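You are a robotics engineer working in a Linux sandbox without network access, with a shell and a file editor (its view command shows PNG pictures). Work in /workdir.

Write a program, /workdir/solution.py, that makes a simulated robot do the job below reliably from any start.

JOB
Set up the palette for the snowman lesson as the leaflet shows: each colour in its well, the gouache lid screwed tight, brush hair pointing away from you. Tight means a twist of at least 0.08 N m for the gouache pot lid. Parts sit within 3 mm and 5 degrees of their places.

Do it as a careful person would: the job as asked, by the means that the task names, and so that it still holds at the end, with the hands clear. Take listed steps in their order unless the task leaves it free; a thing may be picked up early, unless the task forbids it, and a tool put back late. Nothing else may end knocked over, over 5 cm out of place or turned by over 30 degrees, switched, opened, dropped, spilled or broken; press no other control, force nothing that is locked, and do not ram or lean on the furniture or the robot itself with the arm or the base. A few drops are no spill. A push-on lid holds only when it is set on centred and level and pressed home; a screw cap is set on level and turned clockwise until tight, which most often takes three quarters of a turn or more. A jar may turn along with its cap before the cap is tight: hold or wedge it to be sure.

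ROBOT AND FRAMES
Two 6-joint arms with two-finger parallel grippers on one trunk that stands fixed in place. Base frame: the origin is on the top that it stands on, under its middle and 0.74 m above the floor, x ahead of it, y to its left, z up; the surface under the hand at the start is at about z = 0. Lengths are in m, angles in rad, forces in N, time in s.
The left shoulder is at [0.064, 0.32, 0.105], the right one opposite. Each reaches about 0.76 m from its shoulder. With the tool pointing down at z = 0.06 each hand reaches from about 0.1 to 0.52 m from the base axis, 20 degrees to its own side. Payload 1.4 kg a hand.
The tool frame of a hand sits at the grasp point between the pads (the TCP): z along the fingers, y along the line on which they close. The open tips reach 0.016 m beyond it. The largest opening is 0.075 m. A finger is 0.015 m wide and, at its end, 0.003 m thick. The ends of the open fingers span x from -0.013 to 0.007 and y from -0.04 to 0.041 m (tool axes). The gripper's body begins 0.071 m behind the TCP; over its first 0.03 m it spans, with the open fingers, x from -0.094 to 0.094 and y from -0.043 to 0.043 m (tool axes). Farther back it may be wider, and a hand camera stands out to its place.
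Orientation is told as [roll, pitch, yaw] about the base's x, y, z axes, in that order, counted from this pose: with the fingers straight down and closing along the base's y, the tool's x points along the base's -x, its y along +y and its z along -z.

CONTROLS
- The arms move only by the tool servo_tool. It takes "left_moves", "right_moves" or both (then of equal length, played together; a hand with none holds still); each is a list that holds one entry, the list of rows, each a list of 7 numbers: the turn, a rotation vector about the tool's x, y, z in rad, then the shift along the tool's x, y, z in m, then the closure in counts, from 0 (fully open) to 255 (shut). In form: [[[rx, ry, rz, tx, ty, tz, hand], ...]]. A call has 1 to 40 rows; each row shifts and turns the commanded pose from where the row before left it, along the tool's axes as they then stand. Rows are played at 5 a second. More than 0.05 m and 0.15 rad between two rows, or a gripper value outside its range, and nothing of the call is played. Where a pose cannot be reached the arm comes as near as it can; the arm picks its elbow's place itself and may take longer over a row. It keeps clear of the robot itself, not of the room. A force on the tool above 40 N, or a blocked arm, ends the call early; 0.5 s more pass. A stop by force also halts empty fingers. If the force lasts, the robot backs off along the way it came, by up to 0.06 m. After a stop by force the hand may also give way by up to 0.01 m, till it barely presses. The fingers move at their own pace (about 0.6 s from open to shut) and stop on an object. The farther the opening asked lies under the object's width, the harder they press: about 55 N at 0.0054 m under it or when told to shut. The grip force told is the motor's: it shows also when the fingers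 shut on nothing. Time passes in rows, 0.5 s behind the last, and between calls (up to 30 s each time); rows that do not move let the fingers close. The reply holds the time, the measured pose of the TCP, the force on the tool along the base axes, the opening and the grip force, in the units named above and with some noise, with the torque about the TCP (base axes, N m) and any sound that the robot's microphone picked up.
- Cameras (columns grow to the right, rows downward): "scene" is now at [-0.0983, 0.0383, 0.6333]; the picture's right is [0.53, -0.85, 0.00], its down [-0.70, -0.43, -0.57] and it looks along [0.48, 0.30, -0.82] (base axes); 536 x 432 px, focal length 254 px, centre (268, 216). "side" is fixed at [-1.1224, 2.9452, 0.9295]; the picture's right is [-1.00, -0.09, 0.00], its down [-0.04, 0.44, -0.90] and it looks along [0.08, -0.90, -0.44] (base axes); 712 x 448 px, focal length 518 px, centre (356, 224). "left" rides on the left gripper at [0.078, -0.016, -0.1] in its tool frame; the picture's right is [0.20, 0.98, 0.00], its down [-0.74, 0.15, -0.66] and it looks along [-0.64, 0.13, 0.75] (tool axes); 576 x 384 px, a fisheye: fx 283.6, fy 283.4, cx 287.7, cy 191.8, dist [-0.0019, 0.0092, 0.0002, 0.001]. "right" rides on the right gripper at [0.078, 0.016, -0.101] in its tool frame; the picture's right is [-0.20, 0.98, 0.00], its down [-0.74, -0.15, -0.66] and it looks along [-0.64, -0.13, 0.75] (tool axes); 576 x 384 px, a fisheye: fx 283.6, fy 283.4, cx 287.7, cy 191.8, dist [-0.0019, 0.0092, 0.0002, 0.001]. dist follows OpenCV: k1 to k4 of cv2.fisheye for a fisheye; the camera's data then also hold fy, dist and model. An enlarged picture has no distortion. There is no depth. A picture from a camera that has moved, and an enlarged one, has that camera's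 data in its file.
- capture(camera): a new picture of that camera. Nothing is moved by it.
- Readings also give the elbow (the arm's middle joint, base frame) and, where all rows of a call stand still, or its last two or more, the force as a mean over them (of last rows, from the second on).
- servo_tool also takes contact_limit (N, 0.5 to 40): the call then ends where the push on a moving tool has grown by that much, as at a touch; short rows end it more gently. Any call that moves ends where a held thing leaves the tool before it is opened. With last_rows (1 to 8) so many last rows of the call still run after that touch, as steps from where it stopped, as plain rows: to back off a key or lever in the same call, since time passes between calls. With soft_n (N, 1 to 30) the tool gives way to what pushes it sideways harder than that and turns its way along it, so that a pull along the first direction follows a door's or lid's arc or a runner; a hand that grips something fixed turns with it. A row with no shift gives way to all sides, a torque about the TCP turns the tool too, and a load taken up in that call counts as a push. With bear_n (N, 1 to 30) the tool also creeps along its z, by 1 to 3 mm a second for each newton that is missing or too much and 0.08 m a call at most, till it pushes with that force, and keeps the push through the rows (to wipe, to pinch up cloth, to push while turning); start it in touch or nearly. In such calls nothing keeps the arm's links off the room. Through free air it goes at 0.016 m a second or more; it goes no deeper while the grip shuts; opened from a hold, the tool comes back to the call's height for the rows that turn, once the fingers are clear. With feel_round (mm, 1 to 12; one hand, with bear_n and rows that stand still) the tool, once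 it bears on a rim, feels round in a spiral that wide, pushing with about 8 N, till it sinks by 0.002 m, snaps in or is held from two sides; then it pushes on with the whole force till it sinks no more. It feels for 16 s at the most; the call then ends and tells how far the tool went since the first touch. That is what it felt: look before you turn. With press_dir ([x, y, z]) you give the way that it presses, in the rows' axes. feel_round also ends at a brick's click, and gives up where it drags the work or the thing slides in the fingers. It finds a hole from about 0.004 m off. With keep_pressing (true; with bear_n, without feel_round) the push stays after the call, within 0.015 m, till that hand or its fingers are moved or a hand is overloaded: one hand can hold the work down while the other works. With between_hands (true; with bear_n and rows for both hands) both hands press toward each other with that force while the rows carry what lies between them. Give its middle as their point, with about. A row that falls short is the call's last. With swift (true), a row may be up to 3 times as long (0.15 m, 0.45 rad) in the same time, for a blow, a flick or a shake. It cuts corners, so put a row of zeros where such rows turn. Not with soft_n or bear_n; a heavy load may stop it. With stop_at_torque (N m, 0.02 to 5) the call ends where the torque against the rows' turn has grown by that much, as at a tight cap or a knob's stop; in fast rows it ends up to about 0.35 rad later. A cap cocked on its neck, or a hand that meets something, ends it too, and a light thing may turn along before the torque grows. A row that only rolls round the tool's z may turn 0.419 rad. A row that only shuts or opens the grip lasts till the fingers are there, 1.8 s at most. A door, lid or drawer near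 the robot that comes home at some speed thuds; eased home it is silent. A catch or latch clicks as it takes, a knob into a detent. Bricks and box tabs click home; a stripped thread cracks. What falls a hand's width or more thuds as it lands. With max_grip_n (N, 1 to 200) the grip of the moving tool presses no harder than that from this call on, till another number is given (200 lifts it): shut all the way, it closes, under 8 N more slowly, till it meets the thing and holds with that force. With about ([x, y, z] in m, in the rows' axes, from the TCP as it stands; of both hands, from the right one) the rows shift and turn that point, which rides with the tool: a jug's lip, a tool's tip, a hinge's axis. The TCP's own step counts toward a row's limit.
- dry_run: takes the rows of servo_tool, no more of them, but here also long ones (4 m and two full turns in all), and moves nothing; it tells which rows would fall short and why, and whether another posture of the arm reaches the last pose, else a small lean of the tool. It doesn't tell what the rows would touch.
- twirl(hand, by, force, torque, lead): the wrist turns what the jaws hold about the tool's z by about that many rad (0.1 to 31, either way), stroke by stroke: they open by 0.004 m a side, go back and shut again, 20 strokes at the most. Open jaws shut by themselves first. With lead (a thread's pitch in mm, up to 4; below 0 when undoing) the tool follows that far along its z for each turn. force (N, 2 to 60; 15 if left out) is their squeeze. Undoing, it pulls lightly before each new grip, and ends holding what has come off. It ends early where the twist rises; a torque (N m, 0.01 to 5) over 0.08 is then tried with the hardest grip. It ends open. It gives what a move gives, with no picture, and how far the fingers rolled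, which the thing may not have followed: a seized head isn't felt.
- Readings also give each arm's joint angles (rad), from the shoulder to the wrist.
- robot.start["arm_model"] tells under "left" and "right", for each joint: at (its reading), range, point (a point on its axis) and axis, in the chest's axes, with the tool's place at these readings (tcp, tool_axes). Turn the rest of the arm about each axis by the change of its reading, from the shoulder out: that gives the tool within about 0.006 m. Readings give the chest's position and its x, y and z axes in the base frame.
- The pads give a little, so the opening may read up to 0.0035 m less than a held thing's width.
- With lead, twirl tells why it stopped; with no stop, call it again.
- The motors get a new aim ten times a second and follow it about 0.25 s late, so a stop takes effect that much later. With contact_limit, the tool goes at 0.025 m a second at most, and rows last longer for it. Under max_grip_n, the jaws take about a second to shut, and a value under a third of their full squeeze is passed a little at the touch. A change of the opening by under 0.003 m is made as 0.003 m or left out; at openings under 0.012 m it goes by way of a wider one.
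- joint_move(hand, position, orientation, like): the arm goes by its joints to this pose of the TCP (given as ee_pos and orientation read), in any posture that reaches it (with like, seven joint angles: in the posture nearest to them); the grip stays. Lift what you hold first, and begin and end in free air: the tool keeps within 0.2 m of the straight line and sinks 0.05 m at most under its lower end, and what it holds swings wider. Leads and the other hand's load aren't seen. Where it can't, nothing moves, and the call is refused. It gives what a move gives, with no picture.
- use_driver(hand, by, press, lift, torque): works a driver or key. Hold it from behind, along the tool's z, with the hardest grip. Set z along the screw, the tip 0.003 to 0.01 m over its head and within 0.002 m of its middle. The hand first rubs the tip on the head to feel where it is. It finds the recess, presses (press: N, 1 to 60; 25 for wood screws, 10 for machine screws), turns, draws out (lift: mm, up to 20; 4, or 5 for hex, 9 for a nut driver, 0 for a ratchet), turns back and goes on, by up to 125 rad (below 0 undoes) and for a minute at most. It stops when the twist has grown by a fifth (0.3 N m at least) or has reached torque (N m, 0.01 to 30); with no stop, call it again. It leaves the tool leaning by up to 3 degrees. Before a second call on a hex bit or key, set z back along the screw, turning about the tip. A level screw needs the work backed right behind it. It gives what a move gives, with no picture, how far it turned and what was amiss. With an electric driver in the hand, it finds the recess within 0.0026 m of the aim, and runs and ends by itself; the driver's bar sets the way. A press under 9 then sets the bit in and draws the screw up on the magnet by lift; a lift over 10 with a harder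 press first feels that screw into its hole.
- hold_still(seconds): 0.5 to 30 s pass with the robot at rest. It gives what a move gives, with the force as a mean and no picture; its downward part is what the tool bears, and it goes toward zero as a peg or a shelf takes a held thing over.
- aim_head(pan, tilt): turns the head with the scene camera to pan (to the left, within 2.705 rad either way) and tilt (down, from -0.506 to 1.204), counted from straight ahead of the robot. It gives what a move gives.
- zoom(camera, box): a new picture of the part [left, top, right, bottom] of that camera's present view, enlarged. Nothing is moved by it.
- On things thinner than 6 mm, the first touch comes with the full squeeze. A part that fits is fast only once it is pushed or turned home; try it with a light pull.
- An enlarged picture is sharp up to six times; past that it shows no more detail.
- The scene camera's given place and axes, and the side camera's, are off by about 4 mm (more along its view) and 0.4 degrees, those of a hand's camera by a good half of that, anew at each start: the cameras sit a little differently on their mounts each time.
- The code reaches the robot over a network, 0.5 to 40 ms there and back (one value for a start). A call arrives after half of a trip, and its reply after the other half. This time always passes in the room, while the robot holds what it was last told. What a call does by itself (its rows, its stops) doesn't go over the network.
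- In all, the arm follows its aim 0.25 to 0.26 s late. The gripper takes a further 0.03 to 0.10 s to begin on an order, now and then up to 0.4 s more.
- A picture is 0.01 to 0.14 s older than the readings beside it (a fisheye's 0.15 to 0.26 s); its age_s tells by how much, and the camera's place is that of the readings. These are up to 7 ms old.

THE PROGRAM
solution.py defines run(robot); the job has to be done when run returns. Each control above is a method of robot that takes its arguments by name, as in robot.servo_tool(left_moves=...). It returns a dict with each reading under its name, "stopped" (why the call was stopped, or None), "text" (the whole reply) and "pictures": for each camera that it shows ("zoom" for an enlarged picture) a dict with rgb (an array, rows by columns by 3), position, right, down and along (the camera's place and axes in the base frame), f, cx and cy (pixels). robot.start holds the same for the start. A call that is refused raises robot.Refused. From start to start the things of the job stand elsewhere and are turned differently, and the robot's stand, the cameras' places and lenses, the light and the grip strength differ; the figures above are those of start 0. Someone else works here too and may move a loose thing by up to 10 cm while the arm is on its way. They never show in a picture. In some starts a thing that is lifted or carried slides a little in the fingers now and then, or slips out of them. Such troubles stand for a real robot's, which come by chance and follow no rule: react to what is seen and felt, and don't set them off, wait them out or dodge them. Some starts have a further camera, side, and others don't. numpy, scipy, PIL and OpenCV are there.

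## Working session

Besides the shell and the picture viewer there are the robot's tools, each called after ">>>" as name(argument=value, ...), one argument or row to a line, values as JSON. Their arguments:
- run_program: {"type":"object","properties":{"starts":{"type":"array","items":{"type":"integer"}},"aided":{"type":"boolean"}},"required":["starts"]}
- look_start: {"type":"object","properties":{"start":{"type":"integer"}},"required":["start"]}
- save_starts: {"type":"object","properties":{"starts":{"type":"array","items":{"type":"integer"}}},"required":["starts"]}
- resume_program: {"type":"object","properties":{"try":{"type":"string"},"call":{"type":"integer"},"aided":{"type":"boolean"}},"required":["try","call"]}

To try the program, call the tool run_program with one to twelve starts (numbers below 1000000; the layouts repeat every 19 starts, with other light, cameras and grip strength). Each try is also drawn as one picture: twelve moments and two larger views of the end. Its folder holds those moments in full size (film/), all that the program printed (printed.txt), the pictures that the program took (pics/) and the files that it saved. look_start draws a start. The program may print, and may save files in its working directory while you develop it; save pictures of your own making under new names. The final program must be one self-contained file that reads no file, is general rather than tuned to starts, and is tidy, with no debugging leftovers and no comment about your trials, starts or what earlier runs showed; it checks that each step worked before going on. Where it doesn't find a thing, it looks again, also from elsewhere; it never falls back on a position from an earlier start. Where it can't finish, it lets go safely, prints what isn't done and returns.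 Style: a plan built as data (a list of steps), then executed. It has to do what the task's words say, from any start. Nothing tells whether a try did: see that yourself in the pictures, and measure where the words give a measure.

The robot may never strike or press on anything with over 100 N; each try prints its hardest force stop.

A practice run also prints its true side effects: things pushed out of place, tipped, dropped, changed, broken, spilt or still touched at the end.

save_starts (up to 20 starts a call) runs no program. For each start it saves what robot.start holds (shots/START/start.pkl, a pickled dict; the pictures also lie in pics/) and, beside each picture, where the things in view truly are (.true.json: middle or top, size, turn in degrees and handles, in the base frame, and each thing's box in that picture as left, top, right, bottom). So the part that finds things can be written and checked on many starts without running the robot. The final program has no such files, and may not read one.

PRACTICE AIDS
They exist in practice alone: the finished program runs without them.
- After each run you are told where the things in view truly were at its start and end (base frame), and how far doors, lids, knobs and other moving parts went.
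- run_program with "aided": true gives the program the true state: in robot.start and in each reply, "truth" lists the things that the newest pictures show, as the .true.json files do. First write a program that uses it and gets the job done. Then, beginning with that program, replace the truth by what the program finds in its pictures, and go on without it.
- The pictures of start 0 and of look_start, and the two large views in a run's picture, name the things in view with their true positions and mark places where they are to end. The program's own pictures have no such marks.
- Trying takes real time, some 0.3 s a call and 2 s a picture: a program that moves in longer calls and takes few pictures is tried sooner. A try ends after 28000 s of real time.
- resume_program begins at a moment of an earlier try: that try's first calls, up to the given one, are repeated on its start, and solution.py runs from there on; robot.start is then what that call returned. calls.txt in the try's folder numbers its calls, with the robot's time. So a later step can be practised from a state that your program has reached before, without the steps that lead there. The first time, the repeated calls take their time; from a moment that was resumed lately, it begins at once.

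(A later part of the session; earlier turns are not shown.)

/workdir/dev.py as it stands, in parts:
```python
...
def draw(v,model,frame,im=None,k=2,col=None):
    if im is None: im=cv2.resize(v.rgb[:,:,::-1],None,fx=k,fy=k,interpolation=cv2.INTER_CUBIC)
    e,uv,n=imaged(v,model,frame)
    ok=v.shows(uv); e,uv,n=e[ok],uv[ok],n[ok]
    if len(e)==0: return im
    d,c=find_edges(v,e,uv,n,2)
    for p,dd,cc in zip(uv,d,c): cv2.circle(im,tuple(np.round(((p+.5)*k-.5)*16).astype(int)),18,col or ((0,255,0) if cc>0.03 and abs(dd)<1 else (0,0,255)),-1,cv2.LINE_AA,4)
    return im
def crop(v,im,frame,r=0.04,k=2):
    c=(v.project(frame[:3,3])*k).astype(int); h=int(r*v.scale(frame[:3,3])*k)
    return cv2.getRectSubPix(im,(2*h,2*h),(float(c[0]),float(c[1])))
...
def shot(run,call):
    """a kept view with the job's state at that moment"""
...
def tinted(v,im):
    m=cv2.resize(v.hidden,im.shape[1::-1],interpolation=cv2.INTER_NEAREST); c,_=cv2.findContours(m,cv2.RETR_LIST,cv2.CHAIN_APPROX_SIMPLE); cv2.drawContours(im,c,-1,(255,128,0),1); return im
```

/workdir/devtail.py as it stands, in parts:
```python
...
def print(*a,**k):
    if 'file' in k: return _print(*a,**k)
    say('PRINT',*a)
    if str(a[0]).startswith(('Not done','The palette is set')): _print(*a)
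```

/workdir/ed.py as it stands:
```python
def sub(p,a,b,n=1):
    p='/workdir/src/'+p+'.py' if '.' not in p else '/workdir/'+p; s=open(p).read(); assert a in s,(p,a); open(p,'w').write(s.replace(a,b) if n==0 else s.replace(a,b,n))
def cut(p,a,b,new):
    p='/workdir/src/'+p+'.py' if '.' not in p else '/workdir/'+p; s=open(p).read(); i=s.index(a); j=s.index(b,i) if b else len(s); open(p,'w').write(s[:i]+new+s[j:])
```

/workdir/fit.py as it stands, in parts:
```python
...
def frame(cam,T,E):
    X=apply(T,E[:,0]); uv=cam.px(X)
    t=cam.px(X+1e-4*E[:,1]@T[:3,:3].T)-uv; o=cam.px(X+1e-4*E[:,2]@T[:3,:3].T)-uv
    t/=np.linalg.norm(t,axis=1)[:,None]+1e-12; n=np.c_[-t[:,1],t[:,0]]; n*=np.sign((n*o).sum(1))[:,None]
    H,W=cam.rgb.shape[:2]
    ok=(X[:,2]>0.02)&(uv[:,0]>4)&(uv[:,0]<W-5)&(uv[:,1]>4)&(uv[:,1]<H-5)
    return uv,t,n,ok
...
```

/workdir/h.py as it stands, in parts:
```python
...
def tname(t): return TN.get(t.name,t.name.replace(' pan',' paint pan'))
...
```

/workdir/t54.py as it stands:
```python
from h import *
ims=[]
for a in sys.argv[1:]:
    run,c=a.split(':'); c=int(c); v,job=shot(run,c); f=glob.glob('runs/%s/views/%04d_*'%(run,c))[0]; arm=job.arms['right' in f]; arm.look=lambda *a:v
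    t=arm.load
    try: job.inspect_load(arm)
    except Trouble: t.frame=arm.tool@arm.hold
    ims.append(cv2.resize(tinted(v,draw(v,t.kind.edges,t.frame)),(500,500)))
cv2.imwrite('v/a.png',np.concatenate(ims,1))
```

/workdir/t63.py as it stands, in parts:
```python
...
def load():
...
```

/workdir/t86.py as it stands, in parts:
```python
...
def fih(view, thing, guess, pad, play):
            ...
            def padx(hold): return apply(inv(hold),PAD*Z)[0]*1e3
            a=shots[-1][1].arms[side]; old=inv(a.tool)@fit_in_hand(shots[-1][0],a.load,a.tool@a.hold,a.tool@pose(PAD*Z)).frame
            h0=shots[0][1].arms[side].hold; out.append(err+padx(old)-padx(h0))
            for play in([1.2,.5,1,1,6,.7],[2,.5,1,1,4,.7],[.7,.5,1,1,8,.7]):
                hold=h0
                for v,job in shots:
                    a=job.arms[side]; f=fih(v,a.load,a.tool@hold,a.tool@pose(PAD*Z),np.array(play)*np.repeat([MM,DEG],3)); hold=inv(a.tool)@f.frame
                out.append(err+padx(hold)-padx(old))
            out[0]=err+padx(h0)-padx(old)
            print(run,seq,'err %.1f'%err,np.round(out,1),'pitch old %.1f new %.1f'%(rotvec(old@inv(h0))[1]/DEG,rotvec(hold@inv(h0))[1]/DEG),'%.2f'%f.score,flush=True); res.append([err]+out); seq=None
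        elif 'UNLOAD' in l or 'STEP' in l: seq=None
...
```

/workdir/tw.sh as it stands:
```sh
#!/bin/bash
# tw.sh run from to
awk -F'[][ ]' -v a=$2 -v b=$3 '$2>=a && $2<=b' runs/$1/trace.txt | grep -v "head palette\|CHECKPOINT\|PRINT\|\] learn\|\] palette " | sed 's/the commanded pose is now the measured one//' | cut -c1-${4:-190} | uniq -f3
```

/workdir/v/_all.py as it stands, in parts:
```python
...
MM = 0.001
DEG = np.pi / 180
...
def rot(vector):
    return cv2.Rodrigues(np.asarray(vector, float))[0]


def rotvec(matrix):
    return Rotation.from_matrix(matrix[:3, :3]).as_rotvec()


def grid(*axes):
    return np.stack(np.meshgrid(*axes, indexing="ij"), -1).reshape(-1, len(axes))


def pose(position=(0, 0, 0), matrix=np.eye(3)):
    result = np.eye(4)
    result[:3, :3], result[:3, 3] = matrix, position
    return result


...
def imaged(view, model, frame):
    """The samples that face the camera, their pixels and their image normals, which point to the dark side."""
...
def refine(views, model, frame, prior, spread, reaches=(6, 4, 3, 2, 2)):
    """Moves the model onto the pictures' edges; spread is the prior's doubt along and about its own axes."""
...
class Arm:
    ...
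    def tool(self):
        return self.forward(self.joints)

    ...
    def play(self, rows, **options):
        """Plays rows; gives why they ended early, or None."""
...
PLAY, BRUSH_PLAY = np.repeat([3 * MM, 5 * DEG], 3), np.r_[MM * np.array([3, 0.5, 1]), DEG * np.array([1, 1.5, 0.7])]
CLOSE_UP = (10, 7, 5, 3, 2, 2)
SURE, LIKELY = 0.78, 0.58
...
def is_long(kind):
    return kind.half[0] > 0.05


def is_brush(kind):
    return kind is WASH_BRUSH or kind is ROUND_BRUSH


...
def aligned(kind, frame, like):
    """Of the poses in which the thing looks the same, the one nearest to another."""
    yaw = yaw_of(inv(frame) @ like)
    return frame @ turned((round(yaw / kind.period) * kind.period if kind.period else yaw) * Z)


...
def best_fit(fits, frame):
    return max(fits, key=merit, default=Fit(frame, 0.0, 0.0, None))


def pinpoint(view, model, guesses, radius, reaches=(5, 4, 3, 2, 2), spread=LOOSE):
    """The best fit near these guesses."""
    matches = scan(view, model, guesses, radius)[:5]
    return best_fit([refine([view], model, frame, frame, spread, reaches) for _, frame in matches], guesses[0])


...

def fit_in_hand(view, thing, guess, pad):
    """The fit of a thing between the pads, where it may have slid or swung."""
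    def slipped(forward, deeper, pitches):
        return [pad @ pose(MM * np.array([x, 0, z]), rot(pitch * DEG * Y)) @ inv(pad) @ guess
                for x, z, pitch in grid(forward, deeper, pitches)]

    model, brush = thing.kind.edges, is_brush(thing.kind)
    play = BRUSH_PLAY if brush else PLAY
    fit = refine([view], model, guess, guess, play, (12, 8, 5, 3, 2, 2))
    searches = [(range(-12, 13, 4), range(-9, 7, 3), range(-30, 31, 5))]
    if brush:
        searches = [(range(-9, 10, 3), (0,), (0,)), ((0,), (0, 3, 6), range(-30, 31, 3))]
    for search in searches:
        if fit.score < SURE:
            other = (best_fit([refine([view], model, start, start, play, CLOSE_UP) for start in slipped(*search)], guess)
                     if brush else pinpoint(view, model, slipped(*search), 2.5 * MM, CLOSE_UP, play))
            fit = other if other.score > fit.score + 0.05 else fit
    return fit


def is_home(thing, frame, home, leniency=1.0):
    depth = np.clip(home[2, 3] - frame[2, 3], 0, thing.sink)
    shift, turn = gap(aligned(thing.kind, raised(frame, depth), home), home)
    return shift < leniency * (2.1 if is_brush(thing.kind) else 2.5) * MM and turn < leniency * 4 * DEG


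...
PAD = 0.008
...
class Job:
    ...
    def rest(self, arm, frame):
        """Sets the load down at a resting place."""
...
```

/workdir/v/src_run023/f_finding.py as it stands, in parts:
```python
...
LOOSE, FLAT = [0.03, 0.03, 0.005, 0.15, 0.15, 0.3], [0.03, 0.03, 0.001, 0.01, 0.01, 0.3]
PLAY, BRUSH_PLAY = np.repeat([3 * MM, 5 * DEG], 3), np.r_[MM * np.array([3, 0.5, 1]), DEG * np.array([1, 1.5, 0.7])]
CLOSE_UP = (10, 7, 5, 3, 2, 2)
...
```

```bash
cd /workdir && grep -h "CONFIRMED wash" runs/02[03]_*/trace.txt | sed 's/.*brush//' | cut -c1-90; python - <<'E'
import json,glob
for f in glob.glob('/workdir/shots/0/pics/000_s*.true.json'):
    d=json.load(open(f)); d=d if isinstance(d,list) else d.get('things',d)
    print([x for x in d if 'brush' in str(x)])
E
```

```text
 0.81 (0.0 -0.7 -0.0 | 0.0 -0.0 0.3) TRUE rel home [-1.  0. -0.] yaw 0.0 tilt 0
 0.81 (-0.9 -1.0 -0.0 | 0.0 -0.0 0.0) TRUE rel home [-2.  0. -0.] yaw 0.0 tilt 0
 0.81 (-3.4 -0.6 -0.0 | -0.0 -0.0 -0.4) TRUE rel home [-4. -1. -0.] yaw 0.0 tilt 0
 0.91 (-2.9 -0.6 0.0 | 0.0 -0.0 -0.7) TRUE rel home [-4. -1. -0.] yaw 0.0 tilt 0
 0.90 (0.2 -0.8 0.1 | 0.0 -0.1 0.1) TRUE rel home [-1. -1. -0.] yaw 0.0 tilt 0
 0.73 (-0.3 -0.0 -0.0 | -0.0 -0.0 -0.8) TRUE rel home [-1.  0. -0.] yaw -1.0 tilt 0
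 0.75 (1.6 -1.0 -0.1 | -0.0 0.0 -0.0) TRUE rel home [ 1. -1. -0.] yaw 0.0 tilt 0
 0.81 (0.2 -0.6 0.1 | -0.0 -0.0 -0.7) TRUE rel home [-1.  0. -0.] yaw -1.0 tilt 0
 0.74 (0.3 -0.3 -0.1 | 0.0 0.0 -0.2) TRUE rel home [ 0.  0. -0.] yaw 0.0 tilt 0
 0.78 (0.3 0.7 -0.0 | -0.0 -0.0 -0.1) TRUE rel home [-1.  1. -0.] yaw 0.0 tilt 0
 0.84 (1.2 -0.9 0.0 | -0.0 -0.0 -0.1) TRUE rel home [ 1. -1. -0.] yaw 0.0 tilt 0
 0.82 (-0.8 -0.7 0.0 | 0.0 -0.0 0.2) TRUE rel home [-2. -1. -0.] yaw 0.0 tilt 0
 0.79 (-0.1 -0.4 0.1 | -0.0 -0.0 -0.5) TRUE rel home [-1.  0. -0.] yaw 0.0 tilt 0
 0.89 (-0.5 -0.2 0.1 | 0.0 -0.1 0.4) TRUE rel home [-1.  0. -0.] yaw 1.0 tilt 0
 0.86 (-0.8 -0.0 -0.1 | 0.0 0.0 0.1) TRUE rel home [-1.  0. -0.] yaw 0.0 tilt 0
 0.74 (0.6 0.3 0.1 | -0.0 -0.1 -0.4) TRUE rel home [ 0.  0. -0.] yaw -1.0 tilt 0
 0.80 (-0.8 -0.5 0.0 | -0.0 -0.0 -0.4) TRUE rel home [-1.  0. -0.] yaw -1.0 tilt 0
 0.74 (-0.7 -0.1 0.0 | -0.0 -0.0 -0.4) TRUE rel home [-2.  0. -0.] yaw -1.0 tilt 0
[{'name': 'teal wash brush', 'centre': [0.349, -0.075, 0.029], 'size': [0.198, 0.03, 0.009], 'yaw': 0.0, 'tilt': 0, 'foot_top_z': [0.025, 0.034], 'box': [154, 129, 173, 132]}]
[{'name': 'teal wash brush', 'centre': [0.349, -0.075, 0.029], 'size': [0.198, 0.03, 0.009], 'yaw': 0.0, 'tilt': 0, 'foot_top_z': [0.025, 0.034], 'box': [375, 219, 405, 277]}]
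```

```bash
cd /workdir && python - <<'E'
s=open('t86.py').read()
s=s.replace("for play in([1.2,.5,1,1,6,.7],[2,.5,1,1,4,.7],[.7,.5,1,1,8,.7]):","for play in([1.2,.5,1,1,1.5,.7],[.6,.5,1,1,1.5,.7],[1,.5,1,1,2.5,.7]):")
s=s.replace("f=fih(v,a.load,a.tool@hold,a.tool@pose(PAD*Z),np.array(play)*np.repeat([MM,DEG],3));","_all.BRUSH_PLAY[:]=np.array(play)*np.repeat([MM,DEG],3); f=fih(v,a.load,a.tool@hold,a.tool@pose(PAD*Z),BRUSH_PLAY) if play[4]>2 else fit_in_hand(v,a.load,a.tool@hold,a.tool@pose(PAD*Z));")
s=s.replace("            a=shots[-1][1]","            _all.BRUSH_PLAY[:]=np.array([3,.5,1,1,1.5,.7])*np.repeat([MM,DEG],3); P=[]\n            a=shots[-1][1]")
s=s.replace("                out.append(err+padx(hold)-padx(old))","                out.append(err+padx(hold)-padx(old)); P.append(rotvec(hold@inv(h0))[1]/DEG)")
s=s.replace("'%.2f'%f.score,","np.round(P,1),")
open('t87.py','w').write(s)
E
export OMP_NUM_THREADS=1; python t87.py "round brush" | cut -c10-; python t87.py "wash brush" | cut -c10-
```

```text
0 [494, 498] err 3.1 [0.6 1.9 0.4 1.8] pitch old 6.0 new 4.6 [5.2 1.  4.6]
0 [515, 519] err -1.0 [-1.4 -1.  -1.1 -1.1] pitch old 0.8 new 1.0 [0.6 0.2 1. ]
1 [455, 459] err 2.7 [-0.5  1.3 -0.4 -0.2] pitch old 6.0 new 0.3 [4.8 0.  0.3]
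1 [476, 480] err 0.9 [0.5 0.9 0.8 0.8] pitch old 0.9 new 1.2 [0.8 0.5 1.2]
11 [573, 577] err 4.6 [4.  5.  3.7 3.6] pitch old 11.3 new 0.4 [11.1  0.7  0.4]
11 [595, 599] err 0.9 [0.6 1.8 1.2 1.4] pitch old 0.8 new 5.5 [8.2 5.2 5.5]
14 [595, 599] err 1.4 [1.5 1.4 1.4 1.4] pitch old 0.9 new 1.4 [0.9 0.9 1.4]
15 [513, 517] err 2.5 [1.5 2.2 1.6 2.1] pitch old 6.2 new 5.4 [5.8 3.3 5.4]
15 [535, 539] err 1.9 [0.4 1.6 1.3 1.5] pitch old 6.3 new 4.9 [5.6 4.8 4.9]
3 [554, 558] err 2.5 [1.3 1.8 2.  2.1] pitch old 8.6 new 5.8 [0.6 5.3 5.8]
3 [575, 579] err -0.2 [-0.8 -0.3 -0.6 -0. ] pitch old 6.0 new 7.2 [5.8 3.2 7.2]
7 [487, 491] err 1.4 [0.3 1.3 1.2 1.3] pitch old 0.7 new 0.8 [ 0.4 -0.4  0.8]
8 [756, 760] err 1.7 [0.8 1.6 1.5 1.6] pitch old 0.7 new 0.6 [ 0.4 -0.3  0.6]
59 [548, 552] err 4.7 [3.  2.7 2.8 4. ] pitch old 8.4 new 6.6 [1.2 1.3 6.6]
59 [570, 574] err 0.7 [0.6 0.7 0.7 0.6] pitch old 0.8 new 1.1 [0.7 0.5 1.1]
61 [430, 434] err 2.4 [-0.5  0.5 -0.6 -0.4] pitch old 5.7 new 0.7 [2.8 0.3 0.7]
61 [451, 455] err 1.1 [-0.3  0.9  0.6  1.1] pitch old 6.0 new 6.7 [5.5 4.7 6.7]
62 [507, 511] err 1.2 [1.4 1.2 1.2 1.2] pitch old 0.8 new 1.2 [0.8 0.9 1.2]
63 [517, 521, 523] err 1.6 [0.6 1.4 1.2 1.6] pitch old 6.3 new 7.2 [5.8 5.2 7.2]
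66 [463, 467] err 1.6 [1.3 1.6 1.  2.2] pitch old 6.3 new 9.3 [6.1 1.3 9.3]
67 [520, 524] err 0.8 [0.1 0.7 0.1 0.9] pitch old 6.0 new 7.2 [5.8 0.7 7.2]
69 [461, 465] err 4.2 [2.2 3.5 1.9 3.4] pitch old 8.8 new 7.1 [8.  1.2 7.1]
69 [482, 486] err 1.3 [1.1 1.2 1.1 1.2] pitch old 1.0 new 1.3 [0.8 0.6 1.3]
70 [772, 776] err 0.2 [0.1 0.2 0.1 0.1] pitch old 0.8 new 1.1 [0.8 0.7 1.1]
1.4 1.  1.3] [1.4 1.2 1.2 1.1 1.2]
0 [475, 479] err -1.0 [ 1.3 -0.8 -1.1 -0.9] pitch old -0.8 new -0.6 [-0.4 -0.9 -0.6]
1 [436, 440] err -2.0 [ 0.1 -1.7 -2.3 -2.1] pitch old 0.2 new -0.7 [ 0.9 -1.  -0.7]
11 [531, 535] err -4.0 [-4.4 -4.  -4.1 -3.9] pitch old -0.4 new -0.3 [-0.4 -0.5 -0.3]
11 [553, 557] err -1.0 [ 0.6 -1.  -0.8 -0.6] pitch old -1.1 new -5.7 [-0.8  0.5 -5.7]
14 [576, 580] err -1.0 [ 0.6 -1.1 -0.7  0. ] pitch old -1.8 new 0.3 [-3.8 -0.5  0.3]
15 [494, 498] err 1.0 [ 2.4  1.4 -0.4  0.3] pitch old -0.5 new -0.8 [-0.1 -0.7 -0.8]
3 [535, 539] err -1.0 [-0.7 -1.  -1.  -1. ] pitch old 0.5 new 1.2 [0.5 0.6 1.2]
7 [451, 455] err 0.0 [ 1.4 -0.1 -0.4 -0.1] pitch old -0.1 new -0.1 [-0.1 -0.2 -0.1]
8 [737, 741] err -1.0 [-0.7 -1.  -0.9 -0.8] pitch old -0.4 new -0.2 [-0.3 -0.2 -0.2]
59 [529, 533] err 1.0 [1.4 1.  1.1 1.1] pitch old -0.1 new 0.2 [-0.   0.1  0.2]
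61 [411, 415] err -2.0 [-0.3 -1.8 -1.1 -1.5] pitch old 1.6 new 4.1 [1.9 4.3 4.1]
62 [488, 492] err -1.0 [-1.6 -1.  -1.  -1. ] pitch old -0.8 new -0.6 [-0.8 -0.9 -0.6]
63 [473, 477] err -1.0 [ 0.3 -1.   4.7 -1. ] pitch old 0.2 new 0.4 [ 0.4 -0.4  0.4]
66 [419, 423] err -1.0 [-0.3 -0.9 -0.6 -0.8] pitch old 0.2 new 0.2 [0.2 0.2 0.2]
67 [501, 505] err 0.0 [ 0.4 -0.   0.   0. ] pitch old -0.4 new -0.3 [-0.4 -0.1 -0.3]
69 [442, 446] err -1.0 [-0.2 -1.  -0.8 -0.9] pitch old -0.2 new -0.1 [-0.1  0.1 -0.1]
70 [738, 742] err -2.0 [-0.5 -1.9 -2.4 -1.8] pitch old -0.3 new -0.0 [-0.2 -1.3 -0. ]
  -0.9 -0.7 -0.9] [1.1 1.4 1.2 1.7 1.1]
```

```bash
cd /workdir && sed -i 's/MM \* np.array(\[3, 0.5, 1\])/MM * np.array([1.2, 0.5, 1])/' src/f_finding.py && export OMP_NUM_THREADS=1; python t54.py 023_start66:172 023_start70:894; ./tw.sh 023_start66 163 185 | grep -v "   miss" | cut -c1-170;  ./tw.sh 023_start70 893 925 | grep -v "   miss" | cut -c1-170; grep -h -B3 -A1 "picked" runs/02[03]*/trace.txt | grep -E -A5 "skew [1-9]" | grep -E "skew [1-9]|picked|load|TROUBLE" | cut -c1-150 | head -40
```

```text
[164 263s 560] CONFIRMED cobalt pan 0.87 (-0.3 -0.6 0.5 | -0.1 -0.4 0.1) TRUE rel home [ 0. -1.  0.] yaw -90.0 tilt 0
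[164 263s 560] STEP put the cobalt pan in its place done
[164 263s 566] plan violet pan left cost 1.8 slant 8/0 open 56 home True skew 24 to (423.2 135.6 14.0 | 0.0 0.0 -89.9)
[166 272s 575] examine violet pan moved [-2.6 -1.4  3.4] 3.9 deg tilt 20.2 z 9.1 score 0.93 ERR [-1.1  0.8  1.5]
[171 282s 587] picked violet pan w 37.1 16.4
[172 282s 588] TROUBLE in inspect_load : the violet pan is not to be seen in the fingers
[175 284s 594] UNLOAD violet pan
[893 2184s 3459] picked rose pan w 36.8 16.3
[894 2184s 3461] TROUBLE in inspect_load : the rose pan is not to be seen in the fingers
[897 2186s 3468] UNLOAD rose pan
[915 2208s 3522] surveyed; missing [] doubtful [] tilted []
[916 2208s 3526] plan rose pan right cost 0.0 slant 0/0 open 50 home True skew 0 to (288.8 -369.0 14.0 | 0.0 0.0 0.2)
[919 2223s 3539] examine rose pan moved [3.3 3.7 2.2] 4.6 deg tilt 0.2 z 2.2 score 0.94 ERR [0.1 0.3 2.2]
[924 2232s 3547] picked rose pan w 33.4 16.4
[283 450s 884] plan rose pan left cost 1.5 slant 12/0 open 45 home True skew 12 to (279.6 234.0 14.0 | 0.0 0.0 -0.2)
[290 468s 903] picked rose pan w 34.8 16.4
[291 468s 905] load 0.35/0.73 change (tool axes) [-1.   0.1 -0.4] [-3.9 -0.4  4.3] y -1.2 w 34.8 TRUE rel home [-180.  208.   36.] yaw 43.0 tilt 0
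[272 419s 774] plan black pan left cost 10.1 slant 42/20 open 58 home False skew 17 to (134.0 14.6 17.0 | 52.4 90.7 90.7)
[279 439s 799] picked black pan w 34.2 19.4
[281 445s 811] load 0.77/0.87 change (tool axes) [-3.2 -2.3 -2. ] [  0.  -12.    0.9] y -2.6 w 34.2 TRUE rel home [-127. -161.   48.] yaw -60.0 tilt 8
[189 366s 672] plan cobalt pan right cost 3.3 slant 29/30 open 47 home False skew 12 to (146.0 8.9 0.0 | 0.0 0.0 180.0)
[197 396s 700] picked cobalt pan w 34.4 16.7
[198 396s 702] load 0.72/0.71 change (tool axes) [-0.1 -1.6  0.3] [ 6.6  0.5 -5.2] y 1.2 w 34.4 TRUE rel home [-258.  394.   29.] yaw 86.0 tilt 1
[43 89s 282] plan lemon pan left cost 2.7 slant 5/30 open 58 home False skew 17 to (103.9 6.1 0.0 | -0.0 -0.0 -90.0)
[50 108s 302] picked lemon pan w 33.7 16.3
[51 108s 304] load 0.71/0.74 change (tool axes) [ 8.4  1.2 -2.5] [-2.   1.5 -0.3] y 0.5 w 33.7 TRUE rel home [128. 373.  50.] yaw 158.0 tilt 19
[438 836s 1387] plan gouache pot left cost 2.6 slant 12/0 open 61 home False skew 27 to (133.9 6.2 0.0 | 0.0 0.0 90.0)
[445 858s 1406] picked gouache pot w 35.5 16.4
[446 858s 1408] load 0.70/0.72 change (tool axes) [-10.6   0.8   3.7] [ -0.1 -25.1  -0.8] y 0.7 w 35.5 TRUE rel home [-257.  440.   33.] yaw -132.0 ti
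[26 71s 278] plan leaf green pan left cost 3.1 slant 13/20 open 57 home False skew 17 to (146.1 -35.5 0.0 | -0.0 -0.0 -150.0)
[33 88s 296] picked leaf green pan w 35.2 19.5
[34 88s 298] load 0.67/0.79 change (tool axes) [1.1 0.  0.3] [ 3.8 -0.2 -0.9] y 1.2 w 35.2 TRUE rel home [-256.  279.   45.] yaw 151.0 tilt 14
[403 718s 1178] plan gouache pot left cost 2.6 slant 11/10 open 71 home False skew 27 to (144.3 8.5 0.0 | -0.0 -0.0 -90.0)
[410 737s 1196] picked gouache pot w 38.2 16.5
[411 737s 1198] TROUBLE in inspect_load : the gouache pot is not to be seen in the fingers
[246 377s 707] plan rose pan left cost 3.0 slant 9/10 open 48 home True skew 24 to (282.4 130.0 14.0 | 0.0 0.0 90.1)
[253 396s 727] picked rose pan w 35.6 16.4
[254 396s 729] load 0.29/0.81 change (tool axes) [ 1.1 -2.3  0.1] [ 4.2  2.4 -6.4] y -1.2 w 35.6 TRUE rel home [-106.  203.   42.] yaw 1.0 tilt 21
[150 277s 600] plan turquoise pan left cost 2.2 slant 7/10 open 54 home False skew 12 to (142.8 -44.9 0.0 | 0.0 0.0 -60.0)
[157 294s 617] picked turquoise pan w 35.0 16.3
[158 294s 619] load 0.70/0.81 change (tool axes) [-1.3  0.1  2.7] [ 4.4 -0.  -2.6] y 1.4 w 35.0 TRUE rel home [ 34. 427.  46.] yaw 35.0 tilt 22
[186 341s 686] plan cobalt pan left cost 2.6 slant 7/10 open 57 home False skew 24 to (142.8 -44.9 0.0 | 0.0 0.0 30.0)
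[194 369s 710] picked cobalt pan w 36.8 16.4
[195 369s 711] TROUBLE in inspect_load : the cobalt pan is not to be seen in the fingers
[68 140s 424] plan lemon pan left cost 2.6 slant 20/20 open 57 home True skew 17 to (384.1 375.8 14.0 | 0.0 0.0 179.8)
[75 155s 440] picked lemon pan w 35.3 16.2
[76 155s 442] load 0.59/0.89 change (tool axes) [-4.  -2.5  5.3] [-1.2 -9.1  2.4] y -2.6 w 35.3 TRUE rel home [106. 324.  37.] yaw 165.0 tilt 1
[168 281s 636] plan cobalt pan left cost 2.6 slant 18/10 open 65 home True skew 38 to (431.7 276.7 14.0 | 0.0 0.0 89.8)
[175 298s 650] picked cobalt pan w 33.4 16.7
[176 298s 653] load 0.63/0.75 change (tool axes) [-19.1  -0.4   5.6] [  0.2 -29.2   3.2] y -0.2 w 33.4 TRUE rel home [-313.  148.   35.] yaw -141.0 ti
[128 219s 470] plan orange pan left cost 1.8 slant 15/10 open 54 home True skew 12 to (326.0 375.8 14.0 | 0.0 0.0 0.4)
[133 234s 482] picked orange pan w 33.5 15.4
[134 234s 484] load 0.80/0.69 change (tool axes) [-8.4  0.6 -1. ] [ -1.  -29.7  -1.2] y 0.1 w 33.5 TRUE rel home [-223.   43.   36.] yaw -137.0 tilt 2
[164 263s 566] plan violet pan left cost 1.8 slant 8/0 open 56 home True skew 24 to (423.2 135.6 14.0 | 0.0 0.0 -89.9)
```

View /workdir/v/a.png

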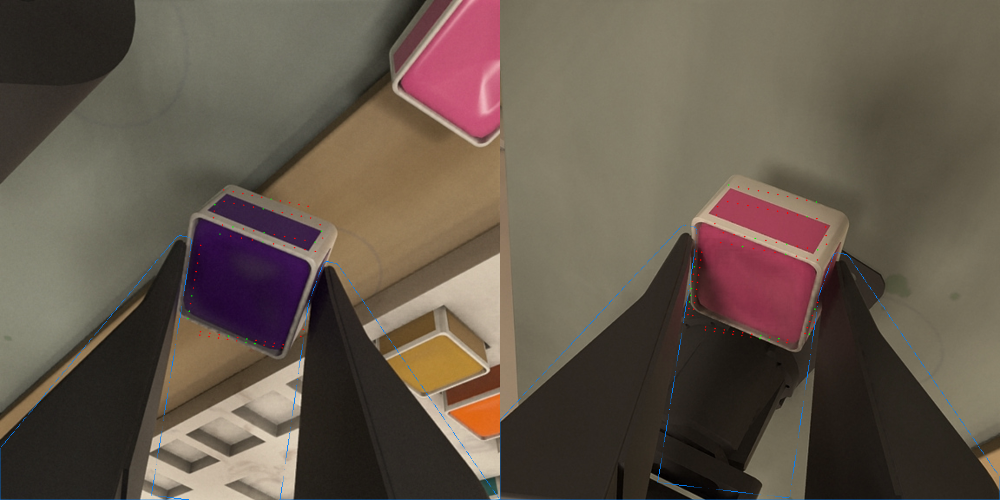

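```bash
cd /workdir && cat > e31.py <<'E'
from ed import *
cut('f_finding','def fit_in_hand','def is_home','''def fit_in_hand(view, thing, guess, pad):
    """The fit of a thing between the pads, where it may have slid or swung, or be held crookedly."""
    def slipped(forward, deeper, pitches, skews=(0,)):
        return [pad @ pose(MM * np.array([x, 0, z]), rot(DEG * np.array(turn))) @ inv(pad) @ guess
                for x, z, *turn in grid(forward, deeper, skews, pitches, skews)]

    model, brush = thing.kind.edges, is_brush(thing.kind)
    play = BRUSH_PLAY if brush else PLAY
    fit = refine([view], model, guess, guess, play, (12, 8, 5, 3, 2, 2))
    searches = [(range(-12, 13, 4), range(-9, 7, 3), range(-30, 31, 5)),
                ((-5, 0, 5), (-4, 0, 4), range(-24, 25, 8), range(-16, 17, 8))]
    if brush:
        searches = [(range(-9, 10, 3), (0,), (0,)), ((0,), (0, 3, 6), range(-30, 31, 3))]
    for search in searches:
        if fit.score < SURE:
            other = (best_fit([refine([view], model, start, start, play, CLOSE_UP) for start in slipped(*search)], guess)
                     if brush else pinpoint(view, model, slipped(*search), 2.5 * MM, CLOSE_UP, play))
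            fit = other if other.score > fit.score + 0.05 else fit
    return fit


''')
E
python e31.py; cat > t88.py <<'E'
from h import *
out=[]
for run in sorted(glob.glob('runs/02[03]_*')):
    run=run[5:]
    for l in open('runs/%s/trace.txt'%run):
        m=re.match(r'\[(\d+) .*\] (load ([\d.]+)/|TROUBLE in inspect_load)',l)
        if not m or m[3] and float(m[3])>0.72: continue
        c=int(m[1]); v,job=shot(run,c); arm=job.arms['right' in glob.glob('runs/%s/views/%04d_*'%(run,c))[0]]; t=arm.load
        if is_long(t.kind): continue
        t0=time.time(); g=arm.tool@arm.hold; f=fit_in_hand(v,t,g,arm.tool@pose(PAD*Z)); h=inv(arm.tool)@aligned(t.kind,f.frame,g)
        old=re.search(r'axes\) (.*) y',l)
        if abs(f.score-float(m[3] or 0))>.04: print(run[4:],c,t.name[:8],m[3],'-> %.2f'%f.score,old and old[1],'->',((h[:3,3]-arm.hold[:3,3])*1e3).round(),(rotvec(h@inv(arm.hold))/DEG).round(),'w %.1f'%(arm.opening*1e3),'%.1fs'%(time.time()-t0))
        out.append(f.score)
print(len(out))
E
export OMP_NUM_THREADS=1; python t88.py
```

```text
start0 132 ochre pa 0.56 -> 0.77 [-0.7  0.4  1.1] [-0.4  0.4 -0.4] y 0.2 w 33.6 TRUE rel home [-1.  0. 41.] -> [-1.  0.  1.] [-0.  0. -0.] w 33.6 0.8s
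start0 291 rose pan 0.35 -> 0.59 [-1.   0.1 -0.4] [-3.9 -0.4  4.3] y -1.2 w 34.8 TRUE rel home [-180.  208.   36.] -> [-4. -2.  0.] [  1. -22.   6.] w 34.8 0.8s
start0 293 rose pan 0.55 -> 0.60 [ 0.9 -0.  -1.7] [-1.8 -0.8 -1. ] y -1.8 w 34.8 TRUE rel home [-3.  0. 40.] -> [ 1. -0. -2.] [-2. -1. -1.] w 34.8 0.8s
start11 88 orange p 0.51 -> 0.60 [ 0.1 -1.   0.2] [-0.5  0.3 -0.3] y 0.4 w 33.2 TRUE rel home [-187.   54.   59.] -> [2. 0. 2.] [1. 9. 0.] w 33.2 0.7s
start11 200 cobalt p 0.38 -> 0.60 [-0.2  0.2  0.1] [0.3 0.1 0.1] y 1.5 w 34.4 TRUE rel home [-277.  119.   43.] -> [-0.  0.  0.] [0. 0. 0.] w 34.4 1.0s
start15 127 turquois 0.62 -> 0.67 [-0.8 -0.   1.4] [0.9 0.3 0.4] y 0.1 w 33.2 TRUE rel home [-286.   53.   39.] -> [-1. -0.  1.] [1. 0. 0.] w 33.2 1.0s
start15 264 sienna p 0.59 -> 0.76 [ 1.   0.1 -0.2] [ 0.1  1.3 -0.1] y -0.2 w 33.2 TRUE rel home [-1.  2. 58.] -> [ 1.  0. -0.] [ 0.  1. -0.] w 33.2 0.8s
start15 270 sienna p 0.62 -> 0.74 [-0.3 -0.   0.1] [0.2 0.  0.2] y -0.0 w 33.2 TRUE rel home [-1.  0. 44.] -> [-2. -3. -3.] [  5. -24.   2.] w 33.2 0.8s
start15 319 rose pan 0.35 -> 0.80 [-1.8  0.4  0.3] [-4.9 -0.4  6. ] y -0.8 w 35.2 TRUE rel home [-107.  378.   40.] -> [-4.  6.  2.] [-17.  -1.  -1.] w 35.2 0.8s
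start15 321 rose pan 0.62 -> 0.78 [-0.5 -0.4  0. ] [-1.3  0.1 -0.4] y -1.7 w 35.2 TRUE rel home [-130.  122.   39.] -> [-2.  5.  2.] [-14.  -2.  -7.] w 35.2 0.8s
start3 82 orange p 0.54 -> 0.74 [ 1.3  0.3 -1.3] [-0.2 -0.5  0. ] y 0.2 w 33.4 TRUE rel home [-6. -2. 39.] -> [ 1.  0. -1.] [-0. -0.  0.] w 33.4 0.8s
start3 120 turquois 0.69 -> 0.76 [-0.3  0.1  0.3] [-1.3  1.8 -0.6] y -0.4 w 33.6 TRUE rel home [-271.   40.   40.] -> [-0. -0.  0.] [-1.  2. -0.] w 33.6 0.8s
start3 313 red pan 0.66 -> 0.78 [ 0.3 -0.3 -0.1] [0.5 0.2 0.2] y -0.3 w 33.6 TRUE rel home [-1.  2. 16.] -> [ 0. -0. -0.] [1. 0. 0.] w 33.6 0.8s
start3 411 gouache  None -> 0.80 None -> [1. 7. 2.] [-16.  -3.   2.] w 38.2 2.2s
start3 426 gouache  None -> 0.62 None -> [1. 7. 4.] [-15.  -0.   0.] w 38.2 2.1s
start3 427 gouache  None -> 0.62 None -> [1. 7. 4.] [-15.  -0.   0.] w 38.2 2.1s
start7 97 orange p 0.69 -> 0.76 [-1.3  0.8  1.8] [-1.9 -1.3 -0.2] y 0.1 w 33.6 TRUE rel home [ 2.  0. 38.] -> [-1.  1.  2.] [-2. -1. -0.] w 33.6 0.8s
start7 116 ochre pa 0.57 -> 0.79 [-1.2 -0.5  0.9] [ 0.8 -0.   0.1] y -0.3 w 33.2 TRUE rel home [-2.  1. 39.] -> [-0. -2. -1.] [ 4. -1.  2.] w 33.2 0.8s
start7 232 red pan 0.56 -> 0.69 [-1.  -0.1  0.5] [ 0.2 -0.2 -0.2] y 0.0 w 33.2 TRUE rel home [ 2.  0. 42.] -> [-1. -0.  0.] [ 0. -0. -0.] w 33.2 1.0s
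start7 254 rose pan 0.29 -> 0.67 [ 1.1 -2.3  0.1] [ 4.2  2.4 -6.4] y -1.2 w 35.6 TRUE rel home [-106.  203.   42.] -> [-1. -6.  2.] [19.  2.  1.] w 35.6 0.8s
start7 256 rose pan 0.58 -> 0.71 [0.3 0.  0.3] [ 0.8  0.1 -0.9] y -1.0 w 35.2 TRUE rel home [-1. -5. 39.] -> [-1. -2.  3.] [14. -2.  6.] w 35.2 0.8s
start7 260 rose pan 0.57 -> 0.75 [-0.2  0.7  0.1] [0.4 0.  0.2] y -0.1 w 35.2 TRUE rel home [ 0. -1. 14.] -> [-2. -2.  2.] [13. -2.  8.] w 35.2 0.8s
start7 267 rose pan 0.63 -> 0.76 [ 0.1 -1.   1.3] [3.2 1.2 0.9] y 0.0 w 35.2 TRUE rel home [ 0. -1. 14.] -> [-1. -4.  2.] [15. -1.  7.] w 35.2 0.8s
start7 269 rose pan 0.65 -> 0.78 [-0.4  0.1 -0.2] [ 1.  -0.3  0.5] y 0.5 w 35.2 TRUE rel home [-2.  0. 13.] -> [-1. -3.  0.] [12. -2.  7.] w 35.2 0.8s
start7 276 rose pan 0.57 -> 0.76 [0.1 0.6 0.5] [1.7 0.3 0.9] y 1.7 w 35.2 TRUE rel home [-1. -2. 15.] -> [ 0. -3. -1.] [10. -2.  6.] w 35.2 0.8s
start7 318 black pa 0.57 -> 0.68 [ 0.5 -0.2  0.8] [ 0.3  1.  -0.2] y -0.0 w 33.2 TRUE rel home [-5.  3. 41.] -> [ 0. -0.  1.] [ 0.  1. -0.] w 33.2 1.0s
start8 158 turquois 0.70 -> 0.88 [-1.3  0.1  2.7] [ 4.4 -0.  -2.6] y 1.4 w 35.0 TRUE rel home [ 34. 427.  46.] -> [-1. -3.  3.] [11. -0.  1.] w 35.0 0.8s
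start8 195 cobalt p None -> 0.90 None -> [-1.  6.  2.] [-21.  -0.  -0.] w 36.8 0.8s
start8 197 cobalt p None -> 0.89 None -> [-1.  6.  2.] [-21.  -0.   0.] w 36.8 0.8s
start8 198 cobalt p None -> 0.89 None -> [-1.  6.  2.] [-21.  -0.   0.] w 36.8 0.8s
start59 254 grey pan 0.61 -> 0.69 [-1.2 -0.1  0.8] [0.7 1.6 1.7] y -0.3 w 33.3 TRUE rel home [-281.  244.   41.] -> [-2.  0.  1.] [-0. -1.  1.] w 33.3 0.8s
start59 333 rose pan 0.67 -> 0.77 [-0.2 -0.3  0.2] [ 0.5 -0.1  0.5] y -0.3 w 33.4 TRUE rel home [-2. -2. 15.] -> [-0. -0.  0.] [ 0. -0.  0.] w 33.4 0.8s
start61 76 lemon pa 0.59 -> 0.70 [-4.  -2.5  5.3] [-1.2 -9.1  2.4] y -2.6 w 35.3 TRUE rel home [106. 324.  37.] -> [-3. -3.  5.] [ 2. -8.  4.] w 35.3 0.8s
start66 172 violet p None -> 0.86 None -> [-2.  4.  2.] [-20.   0.   1.] w 37.1 0.7s
start66 174 violet p None -> 0.87 None -> [-2.  4.  2.] [-20.   0.   1.] w 37.1 0.6s
start66 175 violet p None -> 0.88 None -> [-2.  5.  2.] [-20.   0.   1.] w 37.1 0.7s
start67 138 ochre pa 0.54 -> 0.79 [-1.6 -0.3  0.4] [ 1.8 -1.9 -3.2] y 0.1 w 34.6 TRUE rel home [218. 375.  44.] -> [-3. -3.  2.] [10. -2.  1.] w 34.6 0.7s
start67 140 ochre pa 0.46 -> 0.75 [-1.4 -0.9  1.3] [ 0.8  0.1 -0.4] y -0.6 w 34.6 TRUE rel home [-7.  5. 38.] -> [-2. -5.  2.] [10. -1.  5.] w 34.6 0.7s
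start67 144 ochre pa 0.52 -> 0.72 [-0.1 -1.   0.7] [3.9 0.3 2.5] y -0.1 w 34.6 TRUE rel home [-1.  1. 16.] -> [-0. -3.  1.] [ 9. -0.  5.] w 34.6 0.7s
start67 146 ochre pa 0.64 -> 0.74 [ 0.1 -1.6 -0.4] [ 3.2 -0.2  1.8] y -0.5 w 34.6 TRUE rel home [ 0.  1. 13.] -> [ 0. -3. -1.] [ 6. -1.  3.] w 34.6 0.7s
start67 237 grey pan 0.54 -> 0.71 [-0.6  0.6  1.8] [-0.3 -0.9  0.8] y 0.3 w 33.1 TRUE rel home [-191.  362.   40.] -> [-1.  1.  2.] [-0. -1.  1.] w 33.1 1.0s
start67 420 dipper 0.35 -> 0.48 [1.3 0.1 1.3] [-1.2  1.5 -0.2] y -0.6 w 49.0 TRUE rel home [ 1.  4. 41.] -> [1. 0. 1.] [-1.  2. -0.] w 49.0 1.4s
start67 424 dipper 0.42 -> 0.53 [-0.3 -0.4  0.3] [1.6 1.  0.2] y -0.0 w 49.0 TRUE rel home [-1.  0. 17.] -> [-0. -0.  0.] [2. 1. 0.] w 49.0 1.5s
start69 61 lemon pa 0.56 -> 0.69 [-0.1 -0.1  0.7] [1.  0.1 0.5] y 0.0 w 33.1 TRUE rel home [-114.  176.   42.] -> [-0. -0.  1.] [1. 0. 1.] w 33.1 1.0s
start70 894 rose pan None -> 0.83 None -> [ 2.  5. -1.] [-21.   0.   0.] w 36.8 0.9s
start70 896 rose pan None -> 0.83 None -> [ 2.  5. -1.] [-20.   1.   1.] w 36.7 0.9s
start70 897 rose pan None -> 0.82 None -> [ 2.  5. -1.] [-20.   1.   1.] w 36.7 0.8s
101
```

```bash
cd /workdir && export OMP_NUM_THREADS=1; python t54.py 020_start15:270 020_start11:88 020_start0:291 023_start67:420; ./tw.sh 020_start15 262 282 | grep -E "load|CONF|TROUBLE" | cut -c1-170; ./tw.sh 020_start11 88 88 | grep load| cut -c1-170;  ./tw.sh 020_start0 291 293 | grep load| cut -c1-170
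```

```text
[262 473s 806] load 0.79/0.60 change (tool axes) [-5.  -0.2  0.2] [ -0.6 -26.6  -0.2] y -0.4 w 33.2 TRUE rel home [-1.  1. 40.] yaw -90.0 tilt 0
[262 473s 806] TROUBLE in carry : the sienna pan has shifted in the fingers
[264 475s 810] load 0.59/0.66 change (tool axes) [ 1.   0.1 -0.2] [ 0.1  1.3 -0.1] y -0.2 w 33.2 TRUE rel home [-1.  2. 58.] yaw -90.0 tilt 0
[266 479s 819] load 0.87/0.64 change (tool axes) [3.  0.3 2.9] [-0.3 26.1 -0.4] y -0.0 w 33.2 TRUE rel home [-125.   40.   40.] yaw -61.0 tilt 25
[266 479s 819] TROUBLE in carry : the sienna pan has shifted in the fingers
[268 480s 823] load 0.90/0.62 change (tool axes) [-0.2  0.  -0.1] [-0.2 -0.  -0.1] y -0.1 w 33.2 TRUE rel home [-123.   39.   59.] yaw -61.0 tilt 25
[270 483s 828] load 0.62/0.68 change (tool axes) [-0.3 -0.   0.1] [0.2 0.  0.2] y -0.0 w 33.2 TRUE rel home [-1.  0. 44.] yaw -90.0 tilt 1
[274 486s 836] load 0.80/0.62 change (tool axes) [ 0.1 -0.  -0.1] [-0.   0.1 -0.2] y -0.1 w 33.2 TRUE rel home [-2.  0. 17.] yaw -90.0 tilt 1
[280 493s 848] CONFIRMED sienna pan 0.85 (-0.0 -0.2 0.3 | -0.2 -1.0 -0.8) TRUE rel home [0. 0. 0.] yaw -91.0 tilt 0
[88 181s 421] load 0.51/1.00 change (tool axes) [ 0.1 -1.   0.2] [-0.5  0.3 -0.3] y 0.4 w 33.2 TRUE rel home [-187.   54.   59.] yaw -90.0 tilt 0
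[291 468s 905] load 0.35/0.73 change (tool axes) [-1.   0.1 -0.4] [-3.9 -0.4  4.3] y -1.2 w 34.8 TRUE rel home [-180.  208.   36.] yaw 43.0 tilt 0
[293 472s 913] load 0.55/0.75 change (tool axes) [ 0.9 -0.  -1.7] [-1.8 -0.8 -1. ] y -1.8 w 34.8 TRUE rel home [-3.  0. 40.] yaw 94.0 tilt 8
```

View /workdir/v/a.png

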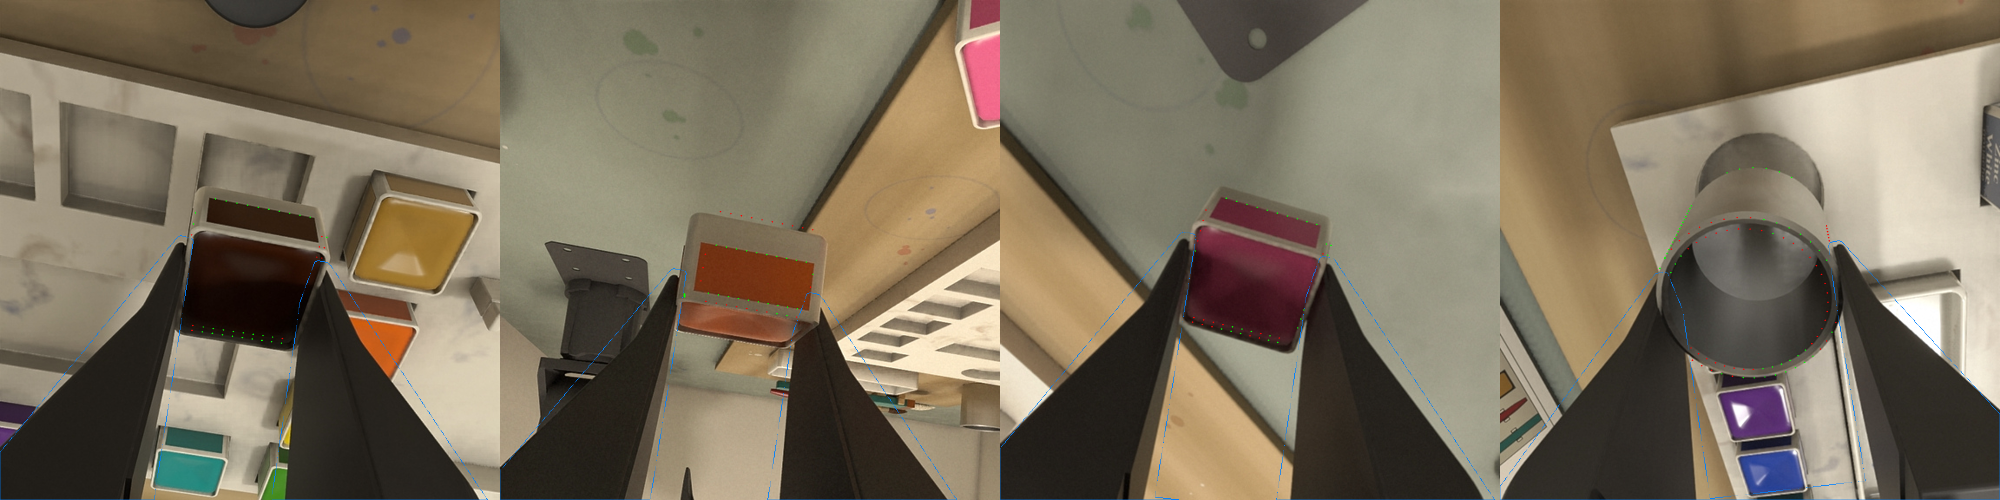

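```bash
cd /workdir && cat > t89.py <<'E'
from h import *
ims=[]
for a in sys.argv[1:]:
    run,c,*rest=a.split(':'); c=int(c); v,job=shot(run,c); f=glob.glob('runs/%s/views/%04d_*'%(run,c))[0]; arm=job.arms['right' in f]
    t=arm.load; g=arm.tool@arm.hold; pad=arm.tool@pose(PAD*Z)
    if rest: p=np.array(eval(rest[0]),float); g=pad@pose(p[:3]*MM,rot(p[3:]*DEG))@inv(pad)@g
    f=refine([v],t.kind.edges,g,g,PLAY,(12,8,5,3,2,2)); h=inv(arm.tool)@f.frame
    print(a,'%.2f %.2f'%(f.score,f.seen),((h[:3,3]-arm.hold[:3,3])*1e3).round(1),(rotvec(h@inv(arm.hold))/DEG).round(1),len(imaged(v,t.kind.edges,f.frame)[0]),job.truth.get(tname(t),{}).get('tilt'))
    v.rgb=np.clip(v.rgb*1.4,0,255).astype(np.uint8)
    im=tinted(v,draw(v,t.kind.edges,f.frame,k=3)); ims.append(cv2.resize(crop(v,im,f.frame@pose(t.kind.height*.7*Z),t.kind.half[0]*1.9,3),(600,600)))
cv2.imwrite('v/a.png',np.concatenate(ims,1))
E
export OMP_NUM_THREADS=1; python t89.py 020_start15:270 020_start0:291:0,0,0,-8,0,8 023_start67:420
```

```text
020_start15:270 0.68 0.64 [-0.3  0.   0.1] [0.1 0.  0.1] 106 1
020_start0:291:0,0,0,-8,0,8 0.63 0.73 [-1.9  2.4  1.2] [-9.4 -0.1  1.5] 106 0
023_start67:420 0.48 0.76 [1.3 0.1 1.3] [-1.2  1.5 -0.2] 136 0
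```

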